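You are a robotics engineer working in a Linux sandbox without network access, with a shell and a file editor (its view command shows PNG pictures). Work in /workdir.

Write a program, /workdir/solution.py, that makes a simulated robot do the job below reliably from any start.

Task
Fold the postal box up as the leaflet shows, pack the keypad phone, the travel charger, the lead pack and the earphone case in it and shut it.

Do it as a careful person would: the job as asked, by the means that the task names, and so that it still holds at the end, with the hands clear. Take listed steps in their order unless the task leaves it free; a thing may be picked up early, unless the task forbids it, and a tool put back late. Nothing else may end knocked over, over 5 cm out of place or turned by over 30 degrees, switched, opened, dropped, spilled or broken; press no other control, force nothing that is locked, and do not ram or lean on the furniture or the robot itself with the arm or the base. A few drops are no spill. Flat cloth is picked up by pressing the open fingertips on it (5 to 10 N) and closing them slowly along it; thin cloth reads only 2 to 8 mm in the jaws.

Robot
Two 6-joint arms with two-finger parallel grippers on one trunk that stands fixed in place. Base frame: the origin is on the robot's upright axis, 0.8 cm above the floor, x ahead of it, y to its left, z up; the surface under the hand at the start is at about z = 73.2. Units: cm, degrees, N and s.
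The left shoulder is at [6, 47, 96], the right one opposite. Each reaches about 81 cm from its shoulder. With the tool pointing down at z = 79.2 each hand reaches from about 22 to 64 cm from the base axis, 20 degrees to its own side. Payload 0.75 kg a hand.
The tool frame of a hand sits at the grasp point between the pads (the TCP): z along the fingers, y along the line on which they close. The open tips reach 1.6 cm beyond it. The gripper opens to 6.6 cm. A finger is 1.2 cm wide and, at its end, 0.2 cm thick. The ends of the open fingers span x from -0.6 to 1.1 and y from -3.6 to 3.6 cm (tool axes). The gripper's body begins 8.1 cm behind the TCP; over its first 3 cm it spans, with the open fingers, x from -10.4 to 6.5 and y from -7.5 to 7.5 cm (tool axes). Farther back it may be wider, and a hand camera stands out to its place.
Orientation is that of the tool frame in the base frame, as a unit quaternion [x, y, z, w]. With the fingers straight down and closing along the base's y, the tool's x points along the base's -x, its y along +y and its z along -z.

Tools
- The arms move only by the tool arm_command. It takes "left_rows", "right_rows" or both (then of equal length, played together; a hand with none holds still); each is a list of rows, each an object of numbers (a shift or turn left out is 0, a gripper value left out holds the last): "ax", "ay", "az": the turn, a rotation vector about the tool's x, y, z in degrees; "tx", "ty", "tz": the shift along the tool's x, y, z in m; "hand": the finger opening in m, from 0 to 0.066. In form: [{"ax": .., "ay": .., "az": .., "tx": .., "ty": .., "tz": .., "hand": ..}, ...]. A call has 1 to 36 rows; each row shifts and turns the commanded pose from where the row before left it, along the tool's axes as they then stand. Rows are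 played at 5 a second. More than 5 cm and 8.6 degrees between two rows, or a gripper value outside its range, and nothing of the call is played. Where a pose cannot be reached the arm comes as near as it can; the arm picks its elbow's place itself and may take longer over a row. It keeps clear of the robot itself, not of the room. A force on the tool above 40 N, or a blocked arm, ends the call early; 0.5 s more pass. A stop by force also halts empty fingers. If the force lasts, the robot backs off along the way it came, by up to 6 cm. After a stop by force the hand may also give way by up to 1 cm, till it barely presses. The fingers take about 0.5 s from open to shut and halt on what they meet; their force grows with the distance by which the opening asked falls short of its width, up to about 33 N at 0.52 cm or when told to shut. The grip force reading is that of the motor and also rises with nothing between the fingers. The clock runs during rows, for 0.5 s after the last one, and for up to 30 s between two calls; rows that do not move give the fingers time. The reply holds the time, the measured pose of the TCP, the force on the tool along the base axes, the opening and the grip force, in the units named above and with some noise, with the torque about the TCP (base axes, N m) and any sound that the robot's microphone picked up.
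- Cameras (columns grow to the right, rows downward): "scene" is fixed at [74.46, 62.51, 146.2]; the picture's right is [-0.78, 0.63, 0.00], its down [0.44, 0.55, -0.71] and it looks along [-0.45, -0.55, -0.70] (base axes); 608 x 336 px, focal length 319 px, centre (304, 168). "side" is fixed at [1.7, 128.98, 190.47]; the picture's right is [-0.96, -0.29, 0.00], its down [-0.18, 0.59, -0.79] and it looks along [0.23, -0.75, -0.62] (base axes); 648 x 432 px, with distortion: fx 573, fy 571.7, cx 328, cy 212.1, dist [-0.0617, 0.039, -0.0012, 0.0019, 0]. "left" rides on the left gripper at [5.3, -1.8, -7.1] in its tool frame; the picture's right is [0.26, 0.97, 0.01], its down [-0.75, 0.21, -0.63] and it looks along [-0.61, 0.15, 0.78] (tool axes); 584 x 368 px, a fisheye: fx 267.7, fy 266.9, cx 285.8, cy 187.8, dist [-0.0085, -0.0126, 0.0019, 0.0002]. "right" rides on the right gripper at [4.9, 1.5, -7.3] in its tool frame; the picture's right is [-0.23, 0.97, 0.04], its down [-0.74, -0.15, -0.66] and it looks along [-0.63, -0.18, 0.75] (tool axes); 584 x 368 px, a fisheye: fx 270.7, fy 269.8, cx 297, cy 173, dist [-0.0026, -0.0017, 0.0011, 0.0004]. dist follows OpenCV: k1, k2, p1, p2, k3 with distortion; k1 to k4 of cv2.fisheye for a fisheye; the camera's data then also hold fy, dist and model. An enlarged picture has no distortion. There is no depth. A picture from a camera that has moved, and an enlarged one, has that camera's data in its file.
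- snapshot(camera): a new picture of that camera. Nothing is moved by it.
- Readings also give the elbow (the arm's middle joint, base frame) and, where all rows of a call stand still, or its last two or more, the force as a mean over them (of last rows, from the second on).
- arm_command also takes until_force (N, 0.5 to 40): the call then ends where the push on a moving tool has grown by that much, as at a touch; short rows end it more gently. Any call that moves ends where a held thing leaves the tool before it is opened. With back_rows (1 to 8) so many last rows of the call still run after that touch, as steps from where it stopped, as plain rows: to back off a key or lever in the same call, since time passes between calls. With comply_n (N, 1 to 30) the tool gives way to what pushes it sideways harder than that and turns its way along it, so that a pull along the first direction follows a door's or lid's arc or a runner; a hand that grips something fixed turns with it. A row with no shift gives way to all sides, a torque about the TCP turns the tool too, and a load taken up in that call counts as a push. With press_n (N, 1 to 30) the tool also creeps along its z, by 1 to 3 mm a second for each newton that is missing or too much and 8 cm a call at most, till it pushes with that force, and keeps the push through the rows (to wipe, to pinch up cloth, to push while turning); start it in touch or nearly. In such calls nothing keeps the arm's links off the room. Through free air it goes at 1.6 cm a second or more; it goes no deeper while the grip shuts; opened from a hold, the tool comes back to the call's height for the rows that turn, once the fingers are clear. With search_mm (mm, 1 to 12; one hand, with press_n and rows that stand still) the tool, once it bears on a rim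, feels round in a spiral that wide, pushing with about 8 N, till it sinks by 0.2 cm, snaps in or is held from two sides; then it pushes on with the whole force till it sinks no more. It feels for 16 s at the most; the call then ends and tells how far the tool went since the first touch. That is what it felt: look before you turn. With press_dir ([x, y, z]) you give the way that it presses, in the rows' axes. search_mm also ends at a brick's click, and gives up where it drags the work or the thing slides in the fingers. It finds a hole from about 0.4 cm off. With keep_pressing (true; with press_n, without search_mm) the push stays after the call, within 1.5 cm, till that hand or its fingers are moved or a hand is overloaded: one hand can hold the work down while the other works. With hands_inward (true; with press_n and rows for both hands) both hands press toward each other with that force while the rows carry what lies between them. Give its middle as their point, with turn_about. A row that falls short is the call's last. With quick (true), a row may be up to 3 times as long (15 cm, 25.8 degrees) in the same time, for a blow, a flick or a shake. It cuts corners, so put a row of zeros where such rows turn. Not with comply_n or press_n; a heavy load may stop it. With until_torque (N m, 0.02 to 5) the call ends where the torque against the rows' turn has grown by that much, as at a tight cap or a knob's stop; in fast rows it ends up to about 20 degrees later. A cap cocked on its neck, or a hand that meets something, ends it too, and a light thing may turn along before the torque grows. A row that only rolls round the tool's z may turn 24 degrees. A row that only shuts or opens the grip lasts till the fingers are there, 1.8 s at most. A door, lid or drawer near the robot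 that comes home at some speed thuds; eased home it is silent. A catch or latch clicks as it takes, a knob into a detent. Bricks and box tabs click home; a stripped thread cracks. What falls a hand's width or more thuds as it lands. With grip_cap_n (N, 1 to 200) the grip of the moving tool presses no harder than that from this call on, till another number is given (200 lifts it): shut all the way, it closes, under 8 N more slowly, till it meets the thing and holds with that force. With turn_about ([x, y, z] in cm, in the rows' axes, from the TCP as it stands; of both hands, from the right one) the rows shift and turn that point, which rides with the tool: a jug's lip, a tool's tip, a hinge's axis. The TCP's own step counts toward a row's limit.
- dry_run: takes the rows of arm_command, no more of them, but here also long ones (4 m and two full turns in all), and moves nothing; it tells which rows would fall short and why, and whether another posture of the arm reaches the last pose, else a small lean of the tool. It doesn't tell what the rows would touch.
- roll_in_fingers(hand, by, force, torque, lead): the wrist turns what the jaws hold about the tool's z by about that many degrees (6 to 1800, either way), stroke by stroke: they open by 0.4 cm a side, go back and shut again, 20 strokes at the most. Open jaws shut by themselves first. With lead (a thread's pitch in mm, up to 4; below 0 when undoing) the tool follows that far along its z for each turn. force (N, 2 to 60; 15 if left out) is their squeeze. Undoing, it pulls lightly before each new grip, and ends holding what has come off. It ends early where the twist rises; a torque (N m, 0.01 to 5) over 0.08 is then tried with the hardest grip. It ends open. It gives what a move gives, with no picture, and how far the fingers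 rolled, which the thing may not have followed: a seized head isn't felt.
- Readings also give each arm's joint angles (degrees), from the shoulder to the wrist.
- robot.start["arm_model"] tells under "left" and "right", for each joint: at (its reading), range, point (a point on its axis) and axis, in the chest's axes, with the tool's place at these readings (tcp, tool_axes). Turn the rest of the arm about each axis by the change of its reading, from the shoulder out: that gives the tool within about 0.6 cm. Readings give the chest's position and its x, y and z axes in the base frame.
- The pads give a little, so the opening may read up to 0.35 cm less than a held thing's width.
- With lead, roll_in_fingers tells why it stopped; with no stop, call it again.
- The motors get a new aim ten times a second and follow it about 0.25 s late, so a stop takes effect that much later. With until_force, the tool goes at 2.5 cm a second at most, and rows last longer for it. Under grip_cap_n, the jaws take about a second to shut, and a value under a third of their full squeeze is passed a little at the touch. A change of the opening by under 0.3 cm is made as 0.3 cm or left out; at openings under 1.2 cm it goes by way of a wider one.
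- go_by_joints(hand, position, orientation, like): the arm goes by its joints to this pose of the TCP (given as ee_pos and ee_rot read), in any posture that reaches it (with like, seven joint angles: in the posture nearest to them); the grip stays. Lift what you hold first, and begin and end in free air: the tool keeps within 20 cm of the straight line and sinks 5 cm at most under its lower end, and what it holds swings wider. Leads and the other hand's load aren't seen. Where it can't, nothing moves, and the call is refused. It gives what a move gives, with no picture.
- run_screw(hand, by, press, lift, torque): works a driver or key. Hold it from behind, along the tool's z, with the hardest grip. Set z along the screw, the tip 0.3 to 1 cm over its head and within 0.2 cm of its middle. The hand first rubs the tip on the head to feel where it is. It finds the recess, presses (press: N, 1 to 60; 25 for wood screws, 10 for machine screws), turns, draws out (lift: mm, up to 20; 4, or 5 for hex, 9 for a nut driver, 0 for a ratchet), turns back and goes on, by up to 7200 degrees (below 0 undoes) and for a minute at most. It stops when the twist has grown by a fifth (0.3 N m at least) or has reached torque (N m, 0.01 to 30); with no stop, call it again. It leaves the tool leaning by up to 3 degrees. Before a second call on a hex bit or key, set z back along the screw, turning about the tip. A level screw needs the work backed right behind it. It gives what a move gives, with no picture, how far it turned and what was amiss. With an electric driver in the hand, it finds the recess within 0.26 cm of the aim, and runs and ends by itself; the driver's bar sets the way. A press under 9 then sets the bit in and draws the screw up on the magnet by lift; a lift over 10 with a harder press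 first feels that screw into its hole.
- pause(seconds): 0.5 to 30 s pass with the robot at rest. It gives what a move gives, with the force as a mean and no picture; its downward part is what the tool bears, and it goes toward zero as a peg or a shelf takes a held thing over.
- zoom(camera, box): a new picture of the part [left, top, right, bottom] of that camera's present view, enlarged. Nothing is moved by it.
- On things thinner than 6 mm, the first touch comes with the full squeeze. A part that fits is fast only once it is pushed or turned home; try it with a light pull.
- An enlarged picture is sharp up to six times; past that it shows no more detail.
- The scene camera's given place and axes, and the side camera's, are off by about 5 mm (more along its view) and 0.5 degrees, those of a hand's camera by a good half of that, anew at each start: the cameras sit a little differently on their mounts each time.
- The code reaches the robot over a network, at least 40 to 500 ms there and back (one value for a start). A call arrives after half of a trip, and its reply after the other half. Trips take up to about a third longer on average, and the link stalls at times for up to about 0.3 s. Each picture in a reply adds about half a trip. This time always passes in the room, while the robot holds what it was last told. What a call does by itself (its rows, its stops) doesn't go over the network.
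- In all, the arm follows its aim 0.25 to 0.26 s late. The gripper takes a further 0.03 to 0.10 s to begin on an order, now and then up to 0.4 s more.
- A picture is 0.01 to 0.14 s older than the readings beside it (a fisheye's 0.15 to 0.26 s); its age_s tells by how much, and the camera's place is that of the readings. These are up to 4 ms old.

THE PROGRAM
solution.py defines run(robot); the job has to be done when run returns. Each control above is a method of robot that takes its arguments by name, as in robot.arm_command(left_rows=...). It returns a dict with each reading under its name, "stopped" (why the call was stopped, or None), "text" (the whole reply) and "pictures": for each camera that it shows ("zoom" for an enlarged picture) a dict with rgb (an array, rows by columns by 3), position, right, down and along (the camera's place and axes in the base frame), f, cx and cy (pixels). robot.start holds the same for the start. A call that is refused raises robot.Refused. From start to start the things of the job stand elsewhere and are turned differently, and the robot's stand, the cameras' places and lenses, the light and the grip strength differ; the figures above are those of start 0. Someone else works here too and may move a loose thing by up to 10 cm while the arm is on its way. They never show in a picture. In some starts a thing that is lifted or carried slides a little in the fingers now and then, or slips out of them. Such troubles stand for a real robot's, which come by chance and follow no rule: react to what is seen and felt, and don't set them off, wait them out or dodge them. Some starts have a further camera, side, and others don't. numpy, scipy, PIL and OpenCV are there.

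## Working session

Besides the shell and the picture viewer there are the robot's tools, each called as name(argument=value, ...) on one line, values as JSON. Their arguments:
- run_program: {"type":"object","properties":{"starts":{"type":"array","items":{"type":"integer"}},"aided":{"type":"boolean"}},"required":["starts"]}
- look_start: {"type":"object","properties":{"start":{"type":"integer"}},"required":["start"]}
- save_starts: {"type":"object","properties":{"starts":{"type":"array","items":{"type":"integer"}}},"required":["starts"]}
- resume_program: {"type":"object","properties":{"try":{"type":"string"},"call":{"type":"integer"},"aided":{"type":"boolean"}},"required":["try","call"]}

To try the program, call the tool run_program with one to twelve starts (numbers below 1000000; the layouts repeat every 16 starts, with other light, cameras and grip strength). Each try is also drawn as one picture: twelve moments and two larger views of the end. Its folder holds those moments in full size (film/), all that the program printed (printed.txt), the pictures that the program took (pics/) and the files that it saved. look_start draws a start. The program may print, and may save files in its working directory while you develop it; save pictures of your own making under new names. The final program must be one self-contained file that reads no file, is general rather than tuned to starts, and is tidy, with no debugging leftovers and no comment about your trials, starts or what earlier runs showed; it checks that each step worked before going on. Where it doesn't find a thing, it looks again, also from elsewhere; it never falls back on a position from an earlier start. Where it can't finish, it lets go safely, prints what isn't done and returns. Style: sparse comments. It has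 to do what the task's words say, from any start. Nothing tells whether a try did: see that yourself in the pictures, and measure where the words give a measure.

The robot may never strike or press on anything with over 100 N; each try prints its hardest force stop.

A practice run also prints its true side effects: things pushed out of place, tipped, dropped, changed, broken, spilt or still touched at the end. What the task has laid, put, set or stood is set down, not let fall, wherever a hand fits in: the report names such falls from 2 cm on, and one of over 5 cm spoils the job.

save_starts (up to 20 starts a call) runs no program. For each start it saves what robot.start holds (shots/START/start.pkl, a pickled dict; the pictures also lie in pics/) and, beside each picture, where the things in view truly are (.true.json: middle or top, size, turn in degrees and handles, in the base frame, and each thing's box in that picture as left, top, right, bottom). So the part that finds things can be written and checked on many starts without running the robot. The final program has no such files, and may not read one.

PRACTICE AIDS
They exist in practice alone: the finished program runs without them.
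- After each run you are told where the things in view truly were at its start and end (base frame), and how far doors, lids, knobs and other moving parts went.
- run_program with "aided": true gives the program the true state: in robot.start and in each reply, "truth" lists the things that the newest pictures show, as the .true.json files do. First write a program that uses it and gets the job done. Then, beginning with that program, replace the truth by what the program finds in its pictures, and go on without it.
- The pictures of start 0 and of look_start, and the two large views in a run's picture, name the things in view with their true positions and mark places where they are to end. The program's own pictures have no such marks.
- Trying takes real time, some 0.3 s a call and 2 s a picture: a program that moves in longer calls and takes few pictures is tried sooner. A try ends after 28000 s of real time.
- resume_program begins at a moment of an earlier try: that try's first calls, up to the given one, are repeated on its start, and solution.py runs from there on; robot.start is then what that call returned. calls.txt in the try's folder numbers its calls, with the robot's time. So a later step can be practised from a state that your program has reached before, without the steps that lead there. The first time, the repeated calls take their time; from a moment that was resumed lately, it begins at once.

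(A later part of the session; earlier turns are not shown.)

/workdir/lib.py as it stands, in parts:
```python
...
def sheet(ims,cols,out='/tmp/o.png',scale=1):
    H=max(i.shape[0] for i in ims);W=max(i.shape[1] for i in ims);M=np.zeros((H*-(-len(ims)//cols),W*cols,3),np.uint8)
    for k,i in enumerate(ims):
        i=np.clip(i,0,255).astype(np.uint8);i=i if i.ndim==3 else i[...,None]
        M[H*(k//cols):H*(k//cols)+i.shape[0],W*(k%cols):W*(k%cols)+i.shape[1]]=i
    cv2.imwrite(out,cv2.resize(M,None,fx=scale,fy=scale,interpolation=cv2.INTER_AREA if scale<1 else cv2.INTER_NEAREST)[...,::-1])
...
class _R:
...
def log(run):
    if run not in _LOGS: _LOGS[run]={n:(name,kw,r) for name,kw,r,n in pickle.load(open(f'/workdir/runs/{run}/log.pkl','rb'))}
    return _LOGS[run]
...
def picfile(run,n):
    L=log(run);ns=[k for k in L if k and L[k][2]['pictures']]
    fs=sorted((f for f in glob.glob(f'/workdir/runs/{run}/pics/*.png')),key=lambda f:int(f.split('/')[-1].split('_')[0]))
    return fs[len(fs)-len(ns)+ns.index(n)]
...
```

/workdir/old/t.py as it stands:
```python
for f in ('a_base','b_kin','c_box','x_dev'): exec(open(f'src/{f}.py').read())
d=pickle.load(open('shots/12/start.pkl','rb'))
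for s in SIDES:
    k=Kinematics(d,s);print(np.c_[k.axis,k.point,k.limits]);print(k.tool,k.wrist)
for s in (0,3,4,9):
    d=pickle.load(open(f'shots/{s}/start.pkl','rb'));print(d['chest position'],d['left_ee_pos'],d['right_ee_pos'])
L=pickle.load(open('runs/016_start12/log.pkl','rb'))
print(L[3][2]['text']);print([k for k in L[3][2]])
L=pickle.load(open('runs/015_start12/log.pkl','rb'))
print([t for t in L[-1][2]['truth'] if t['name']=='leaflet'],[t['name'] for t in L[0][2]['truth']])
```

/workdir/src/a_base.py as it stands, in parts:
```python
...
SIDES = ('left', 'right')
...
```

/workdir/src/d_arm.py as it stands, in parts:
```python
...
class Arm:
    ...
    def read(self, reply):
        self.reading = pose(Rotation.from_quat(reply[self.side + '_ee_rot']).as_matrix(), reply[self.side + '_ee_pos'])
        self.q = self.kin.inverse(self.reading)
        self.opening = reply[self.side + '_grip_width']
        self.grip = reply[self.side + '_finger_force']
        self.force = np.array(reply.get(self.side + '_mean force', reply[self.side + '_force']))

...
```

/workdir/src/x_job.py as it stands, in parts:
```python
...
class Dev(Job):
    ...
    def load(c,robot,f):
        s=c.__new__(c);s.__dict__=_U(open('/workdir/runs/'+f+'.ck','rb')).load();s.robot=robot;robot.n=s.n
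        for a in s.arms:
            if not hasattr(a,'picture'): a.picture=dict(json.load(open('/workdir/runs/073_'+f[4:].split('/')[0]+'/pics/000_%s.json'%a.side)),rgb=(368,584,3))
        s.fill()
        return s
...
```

```bash
cd /workdir && cat src/f_sight.py src/h_watch.py src/h_x_survey.py
```

```text
CARD_TINT = np.array([1.19, 1.0, 0.7])


class Stand:
    """A camera that is fixed in the room."""

    SPREAD = np.array([0.5, 0.5, 1.0, 0.009, 0.009, 0.009])

    def __init__(self, start, side):
        self.side, self.view = side, View(start['pictures'][side])
        self.errors, self.gains = np.zeros(6), np.ones(3)

    def camera_pose(self, q, errors):
        return self.view.T @ twist(errors)


class Sight(View):
    """A picture, with where the arms were in it."""

    def __init__(self, pic, camera, arms, opening=None):
        super().__init__(pic)
        self.camera, self.q = camera, None
        self.open = np.zeros((self.h, self.w), np.float32)
        self.open[3:-3, 3:-3] = 1
        balls = [np.c_[arm.balls(arm.q, arm.opening)][-13 * (arm is camera):] for arm in arms]
        self.balls = np.vstack(balls) + (0, 0, 0, 0.6)
        if camera in arms:
            self.q = camera.kin.inverse(self.T @ inv(camera.camera))
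            cv2.circle(self.open, (self.w // 2, self.h // 2), int(0.485 * self.w) + 100, 0, 200)
            for finger in fingers(opening or camera.opening):
                outline = cv2.convexHull(np.int32(self.pixels(finger, camera.camera @ twist(camera.errors[12:]))))
                cv2.fillConvexPoly(self.open, outline, 0)
                cv2.polylines(self.open, [outline], True, 0, 24)
        self.develop()

    def develop(self):
        self.T = self.camera.camera_pose(self.q, self.camera.errors)
        self.colour = cv2.GaussianBlur(np.float32(self.rgb * self.camera.gains), (0, 0), 0.7)
        red, green, blue = cv2.split(cv2.GaussianBlur(self.colour, (0, 0), 1.0))
        self.card = np.clip(20 * (red - blue) / (red + green + blue + 30) - 1.1, 0, 1) * (red < 1.7 * green) * (red > green)
        self.tone = self.colour[..., 0] - 0.5 * self.colour[..., 2]
        self.pale = np.float32(self.colour.min(2) > min(20 + 1.7 * np.percentile(green[self.open > 0], 15), 150)) * (1 - self.card)

    def softened(self, mask, size, at):
        return cv2.GaussianBlur(mask * self.open, (0, 0), size * self.f[0] / norm(self.T[:3, 3] - at))

    def sees(self, pts, solids):
        eye = self.T[:3, 3]
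        rays, far = unit(pts - eye), norm(pts - eye)
        centres = self.balls[:, :3] - eye
        along = np.clip(rays @ centres.T, 0, far[:, None])
        behind_arm = (norm(centres) ** 2 - along * (2 * rays @ centres.T - along) < self.balls[:, 3] ** 2).any(1)
        return (sample(self.open, self.pixels(pts)) > 0.99) & ~behind_arm & ~blocked(solids, eye, rays, far - 0.45)

    def edges(self, box, others, reach, bent=None, chosen=slice(None)):
        """Seeks the card's outline and its dark cut edges within reach of where they should be."""
        index = np.arange(len(EDGES.panel))[chosen]
        frames, eye = (box.place @ stacked(box.panels(bent)))[EDGES.panel[index]], self.T[:3, 3]
        pts, normal, fluted = carried(frames, EDGES.point[index]), frames[:, :3, 2], EDGES.fluted[index]
        way = carried(frames, EDGES.point[index] + EDGES.way[index]) - pts
        ray, out = unit(pts - eye), np.cross(way, normal)
        across = unit(np.cross(way, ray))
        face, band = -(ray * normal).sum(1), -(ray * out).sum(1)
        across *= np.where((across * out).sum(1) < 0, -1, 1)[:, None]
        lift = HALF * np.sign(face) * np.where(band < 0, 1, fluted - 1.0)
        scale, slabs = self.f[0] / norm(pts - eye), box.solids(bent, box.place)
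        beyond = pts + across * np.maximum(0.45, 3.5 / scale)[:, None]
        outline = ~blocked(slabs, eye, unit(beyond - eye), 999)
        width = 2 * HALF * abs((across * normal).sum(1)) * scale * (band > 0)
        raised = EDGES.cut[index] & (pts[:, 2] > box.place[2, 3] + 1.2)
        due = (outline | raised | fluted & (width > 0.8)) & self.sees(pts + normal * HALF * np.sign(face)[:, None], slabs + others)
        if not due.any():
            return None
        index, lift, pts, normal, way, across, scale, outline, width = (
            a[due] for a in (index, lift, pts, normal, way, across, scale, outline, width))
        pts = pts + normal * lift[:, None]
        px = self.pixels(pts)
        tangent, outward = self.pixels(pts + 0.2 * way) - px, unit(self.pixels(pts + 0.1 * across) - px)[:, None]
        steps = np.linspace(-1, 1, 31)
        span = np.maximum(reach * scale, 2.5)[:, None, None] * outward
        line, side = px[:, None] + span * steps[:, None], (1.5 + width / 2)[:, None, None] * outward
        inner, middle, outer = (sum(sample(self.tone, line + k * side + t * tangent[:, None]) for t in (-1, 0, 1)) for k in (-1, 0, 1))
        within, without = (sample(self.card, line + k * (side + 2 * outward)) for k in (-1, 1))
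        strength = np.where(outline[:, None], abs(inner - outer), 1.3 * (abs(inner - middle) + abs(outer - middle))) / (inner.max(1)[:, None] + 30)
        rows, peaks = np.arange(len(px)), (strength >= np.roll(strength, 1, 1)) & (strength > np.roll(strength, -1, 1))
        merit = strength * peaks * within * np.where(outline[:, None], 1 - 0.7 * without, without) * (1 - 0.5 * steps ** 2)
        best = merit[:, 1:-1].argmax(1) + 1
        before, top, after = (strength[rows, best + k] for k in (-1, 0, 1))
        step = steps[best] + np.clip((after - before) / np.maximum(2 * top - before - after, 1e-6), -1, 1) / 30
        spot = px + span[:, 0] * step[:, None]
        plane = unit(np.cross(self.rays(spot, np.eye(4)), self.rays(spot + unit(tangent), np.eye(4))))
        return SimpleNamespace(sight=self, panel=EDGES.panel[index], point=EDGES.point[index] + lift[:, None] * Z, plane=plane,
                               found=merit[rows, best] > 0.14, due=np.where(outline, 0.5, 0.3), blur=np.hypot(0.6 / scale, 0.03 + reach / 8), px=px, spot=spot)

    def spot(self, name, on_edge, level, top, solids):
        """Whole patches of a thing's colour and size, each with a weight."""
        size, marks = np.take(ITEMS[name][0], (0, 2, 1) if on_edge else (0, 1, 2)), ITEMS[name][1]
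        eye, found = self.T[:3, 3], []
        px = np.argwhere(marks(*cv2.split(self.colour), self.pale) & (self.open > 0))[:, ::-1]
        pts = self.on_plane(np.vstack([px, (0, 0)]), level)
        for hull in clumps(pts[outside_by(top, pts) < 1, :2], 0.5):
            raised = np.float32(hull + (eye[:2] - hull) * 0.85 * size[2] / (eye[2] - level))
            area, foot = cv2.intersectConvexConvex(hull, raised) if len(hull) > 3 else (0, None)
            if area > 0.5 * size[0] * size[1]:
                place, length, width = enclosing(foot, level)
                misfit = max(abs(length / size[0] - 1), abs(width / size[1] - 1))
                around = vec(*(hull + 0.3 * unit(hull - hull.mean(0))).T, level + 0.8)
                if misfit < 0.27 + 0.2 * on_edge and area > 0.7 * length * width and self.sees(around, solids).mean() > 0.87:
                    weight = self.f[0] * (eye[2] - level) ** 4 / norm(eye - place[:3, 3]) ** 5 / max(misfit, 0.15)
                    found.append((weight, Item(name, place, (length, width, size[2]))))
        return found


class Watcher(Planner):
    """Finds the box in the pictures and keeps track of it."""

    JITTER = np.repeat((0.04, 0.0008), 3)

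    def __init__(self, robot):
        super().__init__(robot)
        self.stands = [Stand(robot.start, name) for name in robot.start['pictures'] if name not in SIDES]

    def snap(self, camera):
        return Sight(self.robot.snapshot(camera=camera.side)['pictures'][camera.side], camera, self.arms)

    def enlarge(self, stand, pts):
        view = stand.view
        px = view.pixels(pts, stand.camera_pose(None, stand.errors))
        low = np.clip(px.min(0) - 10, 0, (view.w - 60, view.h - 40))
        high = np.clip(px.max(0) + 10, low + (60, 40), (view.w, view.h))
        reply = self.robot.zoom(camera=stand.side, box=[int(v) for v in (*low, *high)])
        return Sight(reply['pictures']['zoom'], stand, self.arms)

    def matches(self, sights, reach, *more):
        others = [PLATFORM] + self.fixtures + self.things()
        return [match for match in (sight.edges(self.box, others, reach, *more) for sight in sights) if match]

    def guesses(self, sights, far, yaws):
        """For each range of turns, the place where the box covers the most card."""
        start, pts = self.box.place, carried(stacked(self.box.panels())[FACES.panel], FACES.point)
        masks, middle = [sight.softened(sight.card, 0.6, start[:3, 3]) for sight in sights], shift(*pts.mean(0)[:2])

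        def place(p):
            return shift(p.dx, p.dy) @ start @ middle @ turn(Z, p.yaw) @ inv(middle)

        def cost(p):
            return -100 * sum(sample(mask, sight.pixels(apply(place(p), pts))).mean(1) for sight, mask in zip(sights, masks))

        return [place(self.search(cost, dict(dx=(-far, 0, far), dy=(-far, 0, far), yaw=yaw), 18, 30)) for yaw in yaws]

    def fit(self, sights, spreads, reaches, chosen=slice(None)):
        """Adjusts the box's place, creases and cameras, each within its spread, till the edges lie on those seen."""
        box = self.box
        spreads = {**spreads, **dict.fromkeys(sights, self.JITTER)}
        state = {'place': np.r_[box.place[:3, 3], heading(box.place)], **box.angles, **dict.fromkeys(sights, np.zeros(6)),
                 **{camera: camera.errors for camera in self.arms + self.stands}}
        ends = np.cumsum([np.size(spread) for spread in spreads.values()])
        slots = {key: np.arange(end - np.size(spread), end).reshape(np.shape(spread)) for (key, spread), end in zip(spreads.items(), ends)}
        x = np.zeros(ends[-1])
        for camera in set(self.arms + self.stands) & set(spreads):
            x[slots[camera]], state[camera] = camera.errors / spreads[camera], 0

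        def value(key, x):
            return state[key] + x[..., slots[key]] * spreads[key] if key in slots else state[key]

        def place(x):
            return pose(rot(Z, value('place', x)[..., 3]), value('place', x)[..., :3])

        def misses(match, x):
            sight = match.sight
            eye = sight.camera.camera_pose(sight.q, value(sight.camera, x)) @ twist(value(sight, x))
            frames = (inv(eye) @ place(x))[..., None, :, :] @ stacked(panel_poses({name: value(name, x) for name in PANELS}))
            return (carried(frames[:, match.panel], match.point) * match.plane).sum(-1) * match.found / match.blur

        for reach in reaches:
            parts = []
            for match in self.matches(sights, reach, None, chosen):
                used = np.hstack([slots[key] for key in ('place', *PANELS, match.sight, match.sight.camera) if key in slots])
                miss = misses(match, np.vstack([x, x + 0.002 * np.eye(len(x))[used]]))
                parts.append((used, x[used], miss[0], (miss[1:] - miss[0]) / 0.002))
            for loose in (4, 2, 1, 1):
                known, pull = np.eye(len(x)), x.copy()
                for used, then, miss, slope in parts:
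                    miss = miss + (x[used] - then) @ slope
                    weighted = slope * 0.3 / (1 + (miss / loose / 2) ** 2) ** 2
                    known[np.ix_(used, used)] += weighted @ slope.T
                    pull[used] += weighted @ miss
                x = x - np.linalg.solve(known, pull)
            box.place = place(x)
            box.angles = {name: float(value(name, x)) for name in PANELS}
            for sight in sights:
                sight.camera.errors = value(sight.camera, x)
                sight.T = sight.camera.camera_pose(sight.q, sight.camera.errors) @ twist(value(sight, x))
        doubt = np.sqrt(np.diag(np.linalg.inv(known)))
        return {key: doubt[slot] * spreads[key] for key, slot in slots.items()}

    def agreement(self, sights, chosen=slice(None)):
        return np.concatenate([np.zeros(10)] + [match.found for match in self.matches(sights, 0.25, None, chosen)]).mean()

    def follow(self, sights, chosen):
        """Finds the box's place by the chosen edges, also where it has been moved."""
        def attempt(place):
            self.box.place = place
            self.fit(sights, {'place': np.array([2, 2, 0.001, 5])}, (1.6, 1.6, 1, 0.6, 0.4), chosen)
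            return self.agreement(sights, chosen), self.box.place

        tried = [attempt(self.box.place)]
        if tried[0][0] < 0.55:
            tried += [attempt(place) for place in self.guesses(sights, 12, [(yaw - 12, yaw, yaw + 12) for yaw in (-24, 0, 24)])]
        self.box.place = max(tried, key=lambda entry: entry[0] + 0.08 * (entry is tried[0]))[1]

    def scan(self, sights, loose):
        """Tries the loose creases through their ranges."""
        def bent(angles):
            return {name: angle for group, angle in zip(loose, angles) for name in group.names}

        def merit(angles, reach):
            return sum((match.found - match.due).sum() for match in self.matches(sights, reach, bent(angles)))

        reach = 0.9 if 'lid' in loose[-1].names else 0.4
        rough = sorted(product(*(np.arange(group.low, group.high + 1, 7.0) for group in loose)), key=lambda angles: -merit(angles, reach))
        fine = [np.add(near, step) for near in rough[:4] for step in product((-2.3, 0, 2.3), repeat=len(loose))]
        self.box.angles.update(bent(max(fine, key=lambda angles: merit(angles, 0.3))))

    def measure(self, sights, loose):
        """Brings the box up to date; tells whether the loose panels were seen well."""
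        names = {name for group in loose for name in group.names}
        moved = np.array([bool(lineage(name) & names) for name in PANELS])[EDGES.panel]
        self.follow(sights, ~moved)
        if loose:
            self.scan(sights, loose)
        spreads = {name: 8.0 if name in names else 3.0 for name, angle in self.box.angles.items() if name in names or angle}
        before = self.box.angles
        doubt = self.fit(sights, {'place': np.array([1, 1, 0.001, 3]), **spreads}, (0.5, 0.35, 0.25))
        self.box.angles.update({name: before[name] for name in spreads if name not in names})
        return self.agreement(sights) > 0.55 and (not loose or doubt[loose[0].names[0]] < 2.5 and self.agreement(sights, moved) > 0.5)


TENT_WIDTH, TENT_DEPTH, TENT_HEIGHT = 42.4, 19.3, 26.5


class Surveyor(Watcher):
    """Gets to know the table, and uses the flat blank as a target for measuring the arms' and cameras' errors."""

    def balance(self, sights, pts, tint, ranks):
        """Takes the colour cast out of each camera by the darker or the brighter of these points."""
        for camera in {sight.camera for sight in sights}:
            seen = np.vstack([sample(sight.rgb, sight.pixels(pts))[sight.sees(pts, [PLATFORM])]
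                              for sight in sights if sight.camera is camera])
            if len(seen) > 40:
                low, high = np.percentile(seen.sum(1), ranks)
                gains = tint / (np.median(seen[(seen.sum(1) >= low) & (seen.sum(1) <= high)], 0) + 1)
                camera.gains = gains / gains.mean()
        for sight in sights:
            sight.develop()

    def calibrate(self, sights, reaches):
        self.fit(sights, {'place': np.array([5, 5, 2, 10]), **{sight.camera: sight.camera.SPREAD for sight in sights}}, reaches)
        self.table = self.box.place[2, 3] - HALF
        return self.agreement(sights)

    def find_blank(self, sights):
        def attempt(place):
            self.box.place = place
            for sight in sights:
                sight.camera.errors = 0 * sight.camera.SPREAD
            self.balance(sights, apply(place, FACES.point), CARD_TINT, (40, 85))
            return self.calibrate(sights, (4, 4, 3, 2, 1.5, 1, 0.6, 0.4))

        self.box = Box(shift(42, 0, self.table))
        self.balance(sights, block(np.arange(28, 62, 2), np.arange(-48, 49, 2), [self.table]), np.array([0.97, 1, 1.03]), (10, 40))
        return attempt(max(self.guesses(sights, 25, [(yaw - 50, yaw, yaw + 50) for yaw in range(0, 360, 90)]), key=attempt))

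    def find_leaflet(self, sights):
        """The leaflet is a white tent that stands on the dark mat."""
        across = np.linspace(-0.48, 0.48, 15) * TENT_WIDTH
        face = np.array([(t * TENT_DEPTH / 2, y, t * TENT_HEIGHT) for t in (0.03, 0.1, 0.3, 0.6) for y in across])
        around = np.vstack([block((-1, -3), across, [0]), block((0, 2, 4), np.r_[across[[0, -1]] * 1.1, across[[0, -1]] * 1.2], [0])])
        masks = [sight.softened(2 * sight.pale + sight.card - 1, 0.7, (60, 0, self.table)) for sight in sights]

        def place(p):
            return shift(p.x, p.y, self.table) @ turn(Z, p.yaw)

        def cost(p):
            return sum(sign * sample(mask, sight.pixels(apply(place(p), pts))).sum(1)
                       for sight, mask in zip(sights, masks) for sign, pts in ((-1, face), (1.5, around)))

        foot = place(min((self.search(cost, dict(x=(45, 62, 85), y=(-30, 0, 30), yaw=(-40, 0, 40))) for _ in range(3)), key=lambda p: p.score))
        self.fixtures = [prism(rectangle(inset, TENT_DEPTH - inset, -TENT_WIDTH / 2, TENT_WIDTH / 2), -1, top * TENT_HEIGHT) @ inv(foot)
                         for inset, top in ((0, 0.3), (2.9, 0.63), (6, 1))]

    def plan_view(self, sights, masks):
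        """For each square centimetre of the table's plane, the share of the pictures in which a mask holds."""
        grid = block(np.arange(110), np.arange(-80, 80), [self.table])
        seen = np.array([sight.sees(grid, self.fixtures + [PLATFORM]) for sight in sights])
        marked = np.array([sample(mask, sight.pixels(grid)) for sight, mask in zip(sights, masks)])
        return grid, np.float32((marked * seen).sum(0) / (seen.sum(0) + 0.1))

    def find_top(self, sights):
        """The table has a wooden rim round its mat, and the room's wall at its right end."""
        grid, wood = self.plan_view(sights, [sight.card for sight in sights])
        wood = cv2.GaussianBlur((wood * (distance(self.box.solids(None, self.box.place), grid) > 1)).reshape(110, -1).T, (0, 0), 1.5)
        along = np.linspace(-0.48, 0.48, 40)
        ring = np.vstack([block((-0.5, 0.5), along, [0]), block(along[::2], (-0.5, 0.5), [0])])

        def line(p, ring, margin):
            return apply(shift(p.x, p.y) @ turn(Z, p.yaw), ring * vec(p.depth + margin, p.width + margin, 0)[..., None, :])[..., :2]

        def cost(p):
            return (sample(wood, line(p, ring, -11) - grid[0, :2]) - sample(wood, line(p, ring, -2) - grid[0, :2])).sum(1)

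        ranges = dict(x=(40, 58, 75), y=(-20, 0, 20), yaw=(-25, 0, 25), depth=(62, 70, 78), width=(108, 120, 132))
        best = min((self.search(cost, ranges, 50) for _ in range(4)), key=lambda p: p.score)
        self.top = line(best, vec(*rectangle(-0.5, 0.5, -0.5, 0.5).T, 0), 0)
        self.walls = [prism(line(best, vec(*rectangle(-2, 2, -2, -0.5).T, 0), 0), 0, 300)]

    def find_item(self, name, sights, on_edge=False):
        """Notes the thing where most of these pictures agree that it lies."""
        others = self.things(self.items.get(name))
        found = [(weight, item) for sight in sights for weight, item in sight.spot(name, on_edge, self.table, self.top, self.scenery())
                 if name != 'travel charger' or distance(others, item.place[:3, 3]) > 0]

        def support(entry):
            return entry[0] + sum(weight for weight, item in found if gap(item.place, entry[1].place)[0] < 1.5)

        if found:
            self.items[name] = max(found, key=support)[1]
        return bool(found)

    def find_clutter(self, sights):
        grid, taken = self.plan_view(sights, [sight.card + sight.pale for sight in sights])
        known = self.fixtures + self.things() + self.box.solids(None, self.box.place)
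        for hull in clumps(grid[(taken > 0.7) & (distance(known, grid) > 4) & (outside_by(self.top, grid) < -4), :2], 1):
            place, length, width = enclosing(hull, self.table)
            if width > 3:
                self.fixtures.append(prism(rectangle(-length, length, -width, width) / 2, -1, 12) @ inv(place))

    def viewpoints(self, arm, target, near, far, slant=52, count=1000):
        """Free poses, as joint angles, from which the hand's camera has the target just beyond the fingers."""
        draw = self.random.uniform
        R = rot(Z, draw(-180, 180, count)) @ rot(X, slant * draw(0, 1, count) ** 0.7) @ rot(Z, draw(-180, 180, count)) @ DOWN
        T = pose(R, target + draw(-3, 3, (count, 3)) * (1, 1, 0)) @ shift(z=-draw(near, far, count)) @ turn(X, draw(-24, -8, count)) @ inv(arm.camera)
        cost, q = self.hand_cost(arm, T, WIDE, self.box.solids(None, self.box.place), room=4)
        other, balls = self.other(arm), arm.balls(q, WIDE)
        cost += self.crowding(balls, other.balls(other.aim, other.opening)) + short_of(-T[:, 2, 2], 0.45)
        cost += short_of(distance(self.fixtures + [PLATFORM], balls[0][:, :-7]) - balls[1][:-7], 3).max(1)
        return q[cost == 0]

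    def look_from(self, arm, q):
        with suppress(Failed):
            self.travel(arm, arm.true_pose(q), WIDE, rest=2)
        return self.snap(arm)

    def tour(self, arm, count=12):
        """Pictures of the blank with the joints in as many different positions as may be."""
        options = self.viewpoints(arm, apply(self.box.place, 7.5 * Y) + 8 * arm.sign * Y, 24, 36)
        chosen, sights = [arm.aim], []
        for _ in range(count):
            chosen.append(options[norm((options[:, None] - chosen) / options.std(0)).min(1).argmax()])
        while len(chosen) > 1:
            chosen = sorted(chosen[1:], key=lambda q: gap(arm.goal, arm.true_pose(q))[1] + np.abs(q - arm.aim).max())
            sights.append(self.look_from(arm, chosen[0]))
        self.park(arm)
        return sights

    def peek(self, pts, near, far, slant=52):
        """A picture by a free hand, from where the fewest of these points are hidden."""
        def hidden(option):
            arm, q = option
            sights[arm].T = arm.camera_pose(q)
            return 0.001 * np.abs(q - arm.aim).max() - sights[arm].sees(pts, hiding).mean()

        sights, hiding = {arm: Sight(arm.picture, arm, self.arms, WIDE) for arm in self.arms if not arm.engaged}, self.scenery()
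        options = [(arm, q) for arm in sights for q in self.viewpoints(arm, pts.mean(0), near, far, slant)[:15]]
        return [self.look_from(*min(options, key=hidden))] if options else []

    def overview(self):
        return [self.snap(camera) for camera in self.stands + self.arms]

    def close_ups(self):
        corners = apply(self.box.place, self.box.corners())
        return [self.enlarge(stand, np.vstack([corners, corners + 5 * Z])) for stand in self.stands]

    def survey(self):
        sights = [Sight(self.robot.start['pictures'][camera.side], camera, self.arms) for camera in self.stands + self.arms]
        for _ in range(3):
            self.find_blank(sights)
            self.find_leaflet(sights)
            self.find_top(sights)
            for arm in self.arms:
                self.park(arm)
            first = self.close_ups() + self.overview()
            self.find_blank(first)
            toured = [sight for arm in self.arms for sight in self.tour(arm)]
            sights = self.overview()
            self.balance(first + toured + sights, apply(self.box.place, FACES.point), CARD_TINT, (40, 85))
            self.calibrate(first + toured + sights, (2.5, 2, 1.5, 1, 0.6, 0.4, 0.25))
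            if min(map(self.agreement, (first, toured, sights))) > 0.65:
                break
        else:
            raise Failed('the blank is not to be found')
        self.find_top(toured + sights)
        for name in ITEMS:
            if not self.find_item(name, toured + sights):
                self.locate(name)
        self.find_clutter(toured + sights)

    def look(self, loose=()):
        sights = self.close_ups() + [self.snap(arm) for arm in self.arms]
        wanted = EDGES.panel == list(PANELS).index(loose[0].names[0] if loose else 'front')
        for _ in range(3):
            if self.measure(sights, loose):
                return
            frames = (self.box.place @ stacked(self.box.panels()))[EDGES.panel[wanted]]
            sights += self.peek(carried(frames, EDGES.point[wanted]), 18, 30) or self.overview()
        if self.agreement(sights) < 0.4:
            raise Failed('the box does not look as it should')

    def locate(self, name):
        """Looks at a thing from close above, and all over the table where it is not there."""
        def found(sights):
            return self.find_item(name, sights) or attempt > 2 and self.find_item(name, sights, True)

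        for attempt in range(10):
            if name in self.items and found(self.peek(self.items[name].corners(1), 20, 29, 20 + 4 * attempt)):
                return self.items[name]
            if attempt == 1:
                for arm in self.arms:
                    self.park(arm)
            if not found(self.overview()) and attempt:
                found(self.peek(block((35, 55), np.add((-8, 8), (35, -35, 12, -12)[attempt % 4]), [self.table]), 28, 38))
        raise Failed(f'the {name} is not to be found')
```

```bash
cd /workdir && cat sm.sh rg.sh nt.sh; echo ----; cat /tmp/d.py; echo ----; cat /tmp/t.py; echo ---; cat /tmp/m.py /tmp/r.py; ls runs | tail -12
```

```text
# one-paragraph summary of a run's dev log
for r in "$@"; do echo "== $r $(ls /workdir/runs/$r/pics | grep -c '^000_side.png')side"; awk '/^CK/{printf " %s:%s",$2,($3=="Put"?$5:($3=="Tuck"?substr($4,1,1) $5:($3=="Sweep"?$4:$3)));next} /^ place/{printf " [mv]";next} /^trying again/{s=$0;sub(/trying again: /,"",s);sub(/ \(the readings.*/,"",s);printf " {%s}",substr(s,1,60);next} /^  TEXT/{printf " T";next} /UNSURE/{printf " ?";next} /^  look/{printf ".";next} /^(DONE|survey|  *)/{next} {printf " <<%s>>",substr($0,1,90)} END{print ""}' /workdir/runs/$r/dev.txt; done
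# rg.sh RUN ckA ckB : dev log between two checkpoints
awk -v a=$2 -v b=$3 '/^CK/{on=($2>=a&&$2<b)} on' /workdir/runs/$1/dev.txt | tr -s ' ' | sed 's/ m0.0//; s/ (the readings.*//' | cut -c1-${4:-170}
awk -v a=$2 -v b=$3 '/^ plan/{pl=$0} ($1=="."||$1=="look") && $2>=a && $2<=b {if(pl!=""){print pl;pl=""} print}' /workdir/runs/$1/dev.txt | tr -s ' ' | cut -c1-${4:-200}
----
__name__='x'
exec(open('/workdir/dump.py').read())
dump(sys.argv[1],sys.argv[2],int(sys.argv[3]),int(sys.argv[4]),*[sys.argv[5].split(',')]*1 if len(sys.argv)>5 else [])
----
exec(open('/workdir/lib.py').read())
L=log(sys.argv[1])
for n in sys.argv[2:]:
    name,kw,r=L[int(n)]
    print(n,{k:len(v) for k,v in kw.items() if 'rows' in k},r['stopped'],r['left_joint angles'],r['right_joint angles'],r['left_ee_pos'],r['right_ee_pos'],r['right_elbow'])
---
def main(robot):
    global Job
    Job=Dev;_run(robot)
def main(robot):
    s=Dev.auto(robot,'083_start34/470');s.attempt(s.roll,Roll(s.box,ON_BASE))
083_start39
084_start39
085_start34
086_start34
087_start101
087_start104
087_start105
087_start106
087_start107
087_start109
087_start97
087_start99
```

```bash
cd /workdir && grep -n -A28 "^CK 728" runs/087_start107/dev.txt | cut -c1-220
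```

```text
237:CK 728 Put earphone case  t=1107
238- plan along=0.0 pitch=13.2 spin=0.0 flip=180.0 fault=0.0 score=0.0 left
239- transfer 728 earphone case [63.1 24.4] -> [43.3  6.9] along=0.0 pitch=13.2 spin=0.0 flip=180.0 fault=0.0 score=0.0 left
240-trying again: the fingers do not get round the earphone case
241-  look 742 [50.2  7.3] 151.0 d0.20 ag0.88  rim=84/78! inner=95/101!
242-  item 744 earphone case calls 2 err [ 0.3 -0. ] 0 [-0.  -0.2] box [ -3.  -21.2] tilt 0
243-CK 744 Put earphone case  t=1124
244- plan along=0.0 pitch=12.5 spin=0.0 flip=180.0 fault=0.0 score=0.0 left
245- transfer 744 earphone case [63.  24.5] -> [43.3  6.8] along=0.0 pitch=12.5 spin=0.0 flip=180.0 fault=0.0 score=0.0 left
246-trying again: the fingers do not get round the earphone case
247-  look 758 [50.2  7.2] 151.0 d0.22 ag0.88  rim=84/78! inner=95/101!
248-  item 760 earphone case calls 2 err [0.3 0.1] -1 [-0.2  0. ] box [ -3.1 -21.1] tilt 0
249-CK 760 Put earphone case  t=1140
250- plan along=0.0 pitch=12.8 spin=0.0 flip=0.0 fault=0.0 score=0.0 left
251- transfer 760 earphone case [63.  24.3] -> [43.2  6.8] along=0.0 pitch=12.8 spin=0.0 flip=0.0 fault=0.0 score=0.0 left
252-trying again: the fingers do not get round the earphone case
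253-  look 774 [50.1  7.3] 151.0 d0.22 ag0.89  rim=84/78! inner=95/101!
254-  item 776 earphone case calls 2 err [0.3 0.1] 0 [-0.2  0. ] box [ -3.1 -21.1] tilt 0
255-CK 776 Put earphone case  t=1155
256- plan along=0.0 pitch=12.5 spin=0.0 flip=0.0 fault=0.0 score=0.0 left
257- transfer 776 earphone case [63.  24.3] -> [43.2  6.8] along=0.0 pitch=12.5 spin=0.0 flip=0.0 fault=0.0 score=0.0 left
258-trying again: the fingers do not get round the earphone case
259-  look 790 [50.2  7.3] 151.0 d0.19 ag0.89  rim=84/78! inner=95/101!
260-  item 792 keypad phone calls 2 err [0.2 0.2] 0 [0.3 0.2] box [ 25.2 -21.6] tilt 0
261-CK 792 Put keypad phone  t=1172
262- plan along=0.0 pitch=17.9 spin=0.0 flip=0.0 fault=0.0 score=0.0 left
263- transfer 792 keypad phone [38.4 38.3] -> [51.6  1.5] along=0.0 pitch=17.9 spin=0.0 flip=0.0 fault=0.0 score=0.0 left
264-  look 811 [50.1  7.2] 151.0 d0.23 ag0.88  rim=84/78! inner=95/101!
265-  look 821 [50.2  7.3] 151.0 d0.21 ag0.86  rim=84/78! inner=95/101!
```

```bash
cd /workdir && cat dump.py lib.py | head -90; python3 /tmp/d.py 087_start107 728 728 738
```

```text
exec(open('/workdir/lib.py').read())
def dump(run,ck,a,b,keys=('side+','side-','front ear+','front ear-','front','rim','inner')):
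    J=Dev.load(_R(),f'{run}/{ck}');L=log(run);B=inv(J.box.place)
    for n in range(a,b+1):
        name,kw,r=L[n]
        if name!='arm_command': continue
        A=J.tangles(r.get('truth',[]));b_=[t for t in r.get('truth',[]) if t['name']=='postal box']
        s=''
        for arm in J.arms:
            arm.read(r);T=B@arm.pose;s+=' %s %s F%s w%.2f g%.0f'%(arm.side[0],apply(T,(0.28,0,TIP_Z)).round(1),(B[:3,:3]@arm.force).round().astype(int),arm.opening,arm.grip)
        print(n,' '.join('%.0f'%A.get(k,np.nan) for k in keys),s,*([apply(B@J.off,b_[0]['centre']).round(1),b_[0]['tilt']] if b_ else []),'CLICK'*('click' in r['text']))
if __name__=='__main__':
    dump('083_start34','look490',509,527);print();dump('082_start39','look497',517,526)
import glob,json,pickle,sys,time,os
for _f in sorted(glob.glob('/workdir/src/[a-w]_*.py'))+['/workdir/src/x_dev.py','/workdir/src/x_job.py']: exec(compile(open(_f).read(),_f,'exec'))
np.set_printoptions(precision=2,suppress=True,linewidth=200)
STARTS=sorted(int(d.split('/')[-1]) for d in glob.glob('/workdir/shots/*'))
def start(s): return pickle.load(open(f'/workdir/shots/{s}/start.pkl','rb'))
def truth(s):
    D={}
    for f in glob.glob(f'/workdir/shots/{s}/pics/000_*.true.json'):
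        T=json.load(open(f));D.update({t['name']:t for t in (T if isinstance(T,list) else T['things'])})
    return D
def sheet(ims,cols,out='/tmp/o.png',scale=1):
    H=max(i.shape[0] for i in ims);W=max(i.shape[1] for i in ims);M=np.zeros((H*-(-len(ims)//cols),W*cols,3),np.uint8)
    for k,i in enumerate(ims):
        i=np.clip(i,0,255).astype(np.uint8);i=i if i.ndim==3 else i[...,None]
        M[H*(k//cols):H*(k//cols)+i.shape[0],W*(k%cols):W*(k%cols)+i.shape[1]]=i
    cv2.imwrite(out,cv2.resize(M,None,fx=scale,fy=scale,interpolation=cv2.INTER_AREA if scale<1 else cv2.INTER_NEAREST)[...,::-1])
def overlay(J,S,reach=.3):
    ims=[]
    for s in S:
        im=np.clip(s.colour*1.3,0,255).astype(np.uint8);im[s.open<.5]//=2
        for m in J.matches([s],reach):
            for p,f in zip(m.px,m.found): cv2.circle(im,tuple(np.int32(p*16)),12,(0,255,0) if f else (255,0,0),-1,cv2.LINE_AA,4)
        ims.append(im)
    return ims
class _R:
    class Refused(Exception): pass
_LOGS={}
def log(run):
    if run not in _LOGS: _LOGS[run]={n:(name,kw,r) for name,kw,r,n in pickle.load(open(f'/workdir/runs/{run}/log.pkl','rb'))}
    return _LOGS[run]
def looks(run): return sorted(int(f.split('look')[-1][:-3]) for f in glob.glob(f'/workdir/runs/{run}/look*.ck'))
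def picfile(run,n):
    L=log(run);ns=[k for k in L if k and L[k][2]['pictures']]
    fs=sorted((f for f in glob.glob(f'/workdir/runs/{run}/pics/*.png')),key=lambda f:int(f.split('/')[-1].split('_')[0]))
    return fs[len(fs)-len(ns)+ns.index(n)]
def sight(J,run,n):
    name,kw,r=log(run)[n];k,pic=list(r['pictures'].items())[0]
    pic=dict(pic,rgb=cv2.imread(picfile(run,n))[...,::-1])
    J.robot.truth.update({t['name']:t for t in r.get('truth',[])});J.robot.n=n
    return Sight(pic,{c.side:c for c in J.stands+J.arms}[kw['camera']],J.arms)
def relook(run,n,extra=0,name='look'):
    r=_R();J=Dev.load(r,f'{run}/{name}{n}');L=log(run);r.truth={t['name']:t for t in L[n][2].get('truth',[])};S=[]
    while n+1 in L:
        n+=1
        if L[n][0] in('zoom','snapshot'): S.append(sight(J,run,n))
        elif extra and L[n+1][0]=='snapshot':
            extra-=1
            for a in J.arms: a.read(L[n][2])
        else: break
    return J,S
def trueangles(J): return {k:v for k,v in J.tangles(J.robot.truth.values()).items()}
def crop(s,im,pt,r,size=400):
    c=s.pixels(pt);h=r*s.f[0]/norm(pt-s.T[:3,3]);k=size/2/h
    return cv2.warpAffine(im,np.array([[k,0,size/2-k*c[0]],[0,k,size/2-k*c[1]]]),(size,size),flags=cv2.INTER_CUBIC)
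729 90 89 90 nan 90 78 101  l [ -0.1 -24.   19.4] F[-4 -1 -4] w6.60 g0 r [-4.2 46.8 19.1] F[ 1 -1 -5] w6.55 g0 [-0.1 -0.1  0. ] 0 
730 90 89 90 nan 90 78 101  l [ -3.9 -20.4  11.2] F[23  4 -2] w6.60 g0 r [-4.2 46.8 19.1] F[ 1 -2 -5] w6.55 g0 [-0.1 -0.1  0. ] 0 
732 90 89 90 nan 90 78 101  l [ -3.6 -20.7   6.1] F[-2  0  2] w6.60 g0 r [-4.2 46.8 19.1] F[ 1 -1 -4] w6.55 g0 [-0.1 -0.1  0. ] 0 
733 90 89 90 nan 90 78 101  l [ -3.3 -21.    2.6] F[-3 -1  4] w6.60 g0 r [-4.2 46.8 19.1] F[ 1 -1 -5] w6.55 g0 [-0.1 -0.1  0. ] 0 
734 90 89 90 nan 90 78 101  l [ -3.  -21.3   1.6] F[-14  -3  -2] w6.60 g0 r [-4.2 46.8 19.1] F[ 0 -2 -4] w6.55 g0 [-0.1 -0.1  0. ] 0 
735 90 89 90 nan 90 78 101  l [ -2.8 -21.4   2.1] F[-22  -4  -6] w6.60 g0 r [-4.2 46.8 19.1] F[ 1 -1 -4] w6.55 g0 [-0.1 -0.1  0. ] 0 
736 90 89 90 nan 90 78 101  l [ -3.5 -21.3   2.1] F[20  5  3] w6.60 g0 r [-4.2 46.8 19.1] F[ 1 -1 -4] w6.55 g0 [-0.1 -0.1  0. ] 0 
737 90 89 90 nan 90 78 101  l [ -3.6 -21.4   2.1] F[20  3  3] w6.60 g0 r [-4.2 46.8 19.1] F[ 1 -2 -5] w6.55 g0 [-0.1 -0.1  0. ] 0 
738 90 89 90 nan 90 78 101  l [ -3.3 -21.4   9.3] F[ 1 -1 -5] w6.60 g0 r [-4.2 46.8 19.1] F[ 1 -1 -5] w6.55 g0 [-0.1 -0.1  0. ] 0 
```

```bash
cd /workdir && python3 /tmp/t.py 087_start107 730 732 733 734 735 736 737 | cut -c1-200; cat > /tmp/a.py <<'E'
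exec(open('/workdir/lib.py').read())
L=log('087_start107')
for n in range(732,738):
    name,kw,r=L[n];t=[t for t in r['truth'] if t['name']=='earphone case'];print(n,np.array([[x.get(k,0) for k in ('tx','ty','tz','ax','ay','az')] for x in kw['left_rows']]).sum(0)*(100,100,100,1,1,1),t and (t[0]['centre'],t[0]['size'],t[0]['yaw'],t[0]['tilt']))
ims=[cv2.imread(picfile('087_start107',n))[...,::-1] for n in (731,747)]
sheet(ims,2)
E
python3 /tmp/a.py
```

```text
730 {'left_rows': 6} None [17.5, 57.9, 0.0, 32.5, 13.0, 82.2, 129.8] [23.8, -10.6, 0.0, 122.7, -0.4, 68.4, -4.7] [63.03, 24.38, 87.4] [31.6, -35.84, 95.29] [6.28, -46.91, 126.61]
732 {'left_rows': 4} None [17.0, 58.7, 0.0, 40.7, 13.7, 73.3, 127.6] [23.8, -10.6, 0.0, 122.7, -0.4, 68.4, -4.7] [62.93, 24.84, 82.29] [31.6, -35.84, 95.29] [6.28, -46.91, 126.61]
733 {'left_rows': 3} None [16.7, 60.6, 0.0, 43.9, 14.3, 68.4, 125.9] [23.8, -10.6, 0.0, 122.7, -0.4, 68.4, -4.7] [62.83, 25.21, 78.75] [31.6, -35.84, 95.29] [6.28, -46.91, 126.61]
734 {'left_rows': 1} None [16.7, 60.6, 0.0, 45.7, 13.5, 66.9, 125.9] [23.8, -10.6, 0.0, 122.7, -0.4, 68.4, -4.7] [62.63, 25.59, 77.83] [31.6, -35.84, 95.29] [6.28, -46.91, 126.61]
735 {'left_rows': 1} None [16.5, 59.8, 0.0, 46.2, 13.5, 67.1, 125.8] [23.8, -10.6, 0.0, 122.7, -0.4, 68.4, -4.7] [62.58, 25.81, 78.28] [31.6, -35.84, 95.29] [6.28, -46.91, 126.61]
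736 {'left_rows': 4} None [16.8, 60.7, 0.0, 44.6, 13.2, 66.6, 126.1] [23.8, -10.6, 0.0, 122.7, -0.4, 68.4, -4.7] [63.13, 25.42, 78.25] [31.6, -35.84, 95.3] [6.28, -46.91, 126.61]
737 {'left_rows': 2} None [16.8, 60.7, 0.0, 44.6, 13.2, 66.6, 126.1] [23.8, -10.6, 0.0, 122.7, -0.4, 68.4, -4.7] [63.15, 25.41, 78.26] [31.6, -35.84, 95.3] [6.28, -46.91, 126.61]
732 [-2.25 -0.39  5.3  -0.26 -0.02 -0.42] ([62.9, 24.4, 75.4], [5.2, 5.8, 2.2], -156.0, 0)
733 [-1.29 -0.14  3.27  0.09 -0.01 -0.22] ([62.9, 24.4, 75.4], [5.2, 5.8, 2.2], -156.0, 0)
734 [-0.02 -0.31 -0.64  1.27  0.11  0.15] ([62.9, 24.4, 75.4], [5.2, 5.8, 2.2], -156.0, 0)
735 [ 0.05  0.03 -0.77  0.27  0.07 -0.06] ([62.9, 24.4, 75.4], [5.2, 5.8, 2.2], -156.0, 0)
736 [0.61 0.09 1.61 0.33 0.36 0.14] ([62.9, 24.4, 75.4], [5.2, 5.8, 2.2], -156.0, 0)
737 [ 0.  0.  0. -0.  0. -0.] ([62.9, 24.4, 75.4], [5.2, 5.8, 2.2], -156.0, 0)
```

View /tmp/o.png

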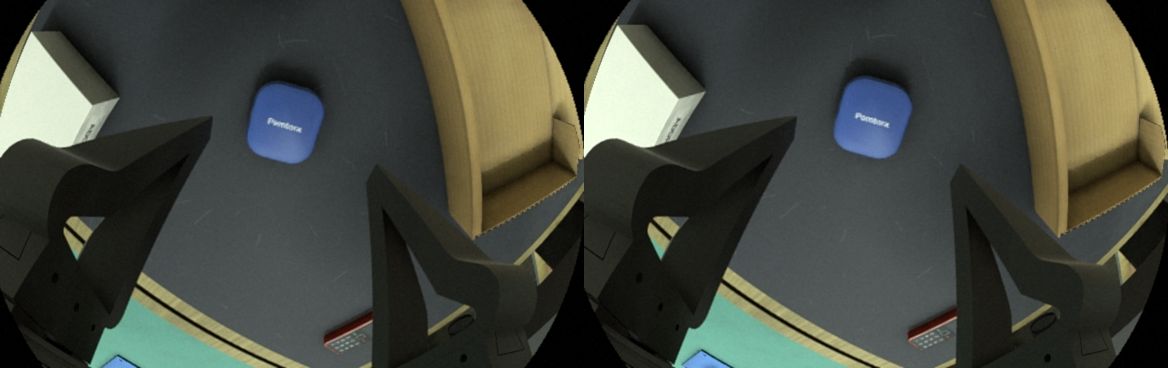

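```bash
cd /workdir && cat > /tmp/a.py <<'E'
exec(open('/workdir/lib.py').read())
J=Dev.load(_R(),'087_start107/728');a=J.arms[0];print(a.kin.limits.T,a.kin.shoulder,a.kin.point,a.errors[6:12],J.table,J.top)
L=log('087_start107');print(L[736][2]['text'][:900])
for run in sorted(glob.glob('/workdir/runs/087*')):
    L=log(run.split('/')[-1]);
    print(run[-8:],[np.sort([r[s+'_joint angles'][1] for n,k,r in L.values() if n=='arm_command'])[::-1][[0,1,2,5,10]] for s in SIDES])
E
python3 /tmp/a.py; grep -n -A4 "^CK 911" runs/087_start99/dev.txt | cut -c1-200;  python3 /tmp/t.py 087_start99 915 916 917 918 919 920| cut -c1-100
```

```text
[[-175. -104.    2. -175. -105. -175.]
 [ 175.   70.  178.  175.  126.  175.]] [ 5.99 47.01 95.99] [[  5.99  47.01  91.18]
 [  5.99  47.01  95.99]
 [ 11.94  47.01 125.99]
 [ 11.94  47.01 146.  ]
 [ 11.94  47.01 155.99]
 [ 11.94  47.01 166.48]] [ 0.81 -0.63 -0.07 -2.58 -0.83  1.36] 74.29058605041232 [[ 16.32 -63.88]
 [ 85.7  -70.  ]
 [ 96.19  48.84]
 [ 26.81  54.96]]
clock: 1118.1
left_ee_pos: [63.13, 25.42, 78.25]
left_ee_rot: [0.83, -0.542, 0.101, 0.08]
left_force: [-20.0, 5.2, 2.9]
left_moment: [0.08, 0.12, -0.13]
left_grip_width: 6.6
left_finger_force: 0.0
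left_joint angles: [16.8, 60.7, 0.0, 44.6, 13.2, 66.6, 126.1]
left_elbow: [33.78, 38.6, 105.48]
right_ee_pos: [31.6, -35.84, 95.3]
right_ee_rot: [-0.247, 0.969, -0.004, -0.004]
right_force: [-0.4, 1.8, -3.9]
right_moment: [0.09, -0.05, -0.17]
right_grip_width: 6.55
right_finger_force: 0.1
right_joint angles: [23.8, -10.6, 0.0, 122.7, -0.4, 68.4, -4.7]
right_elbow: [6.28, -46.91, 126.61]
left joints allow a turn about the tool's z of: [300.0, -40.0]
chest position: [-0.0, -0.01, 95.99]
chest axes: [[1.0, 0.0, 0.0], [0.0, 1.0, 0.0], [0.0, 0.0, 1.0]]
start101 [array([68.4, 68.2, 62.5, 62.2, 61.6]), array([69.7, 65.3, 65.3, 63.2, 62.4])]
start104 [array([67.1, 65.9, 65.6, 62.6, 61.8]), array([61.8, 61.6, 61.6, 61.6, 59.4])]
start105 [array([60.8, 60.7, 60.7, 58.5, 58.4]), array([61.9, 61.9, 61.7, 61.5, 61.2])]
start106 [array([64.5, 64.1, 63.8, 60.2, 59.9]), array([62.4, 62. , 62. , 61.7, 59.7])]
start107 [array([68.1, 67.6, 67.1, 61.8, 61.7]), array([68. , 67.9, 67.9, 62.8, 62. ])]
start109 [array([62.7, 62.7, 62.7, 62.7, 62.3]), array([67.3, 62.5, 62.5, 62.5, 62.5])]
_start97 [array([65.3, 62.8, 62.1, 61.8, 61.2]), array([62.4, 62.4, 62. , 61.8, 61.3])]
_start99 [array([67. , 62.6, 62.6, 62.1, 61.1]), array([63.6, 63.2, 63. , 62.2, 62. ])]
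265:CK 911 Put keypad phone  t=1397
266- plan along=0.0 pitch=0.0 spin=0.0 flip=180.0 fault=0.0 score=0.0 left
267- transfer 911 keypad phone [59.2 43.7] -> [42.5 11. ] along=0.0 pitch=0.0 spin=0.0 flip=180.0 fault=0.0 score=0.0 left
268-trying again: the fingers do not get round the keypad phone
269-  look 925 [38.1 14. ] -164.0 d0.00 ag0.82  
915 {'left_rows': 4} None [2.4, 45.5, 0.0, 64.8, 4.8, 71.0, 71.0] [23.2, -10.2, 0.0, 122.7, -1.9, 68
916 {'left_rows': 3} None [2.4, 49.0, 0.0, 65.9, 4.9, 66.0, 70.5] [23.2, -10.2, 0.0, 122.7, -1.9, 68
917 {'left_rows': 1} None [2.4, 49.0, 0.0, 67.4, 4.1, 64.8, 70.7] [23.2, -10.2, 0.0, 122.7, -1.9, 68
918 {'left_rows': 1} None [2.0, 48.6, 0.0, 67.4, 4.0, 65.4, 70.7] [23.2, -10.2, 0.0, 122.7, -1.9, 68
919 {'left_rows': 3} None [2.0, 48.7, 0.0, 67.4, 3.9, 63.6, 70.7] [23.2, -10.2, 0.0, 122.7, -1.9, 68
920 {'left_rows': 2} None [2.0, 48.7, 0.0, 67.4, 3.9, 63.6, 70.7] [23.2, -10.2, 0.0, 122.7, -1.9, 68
```

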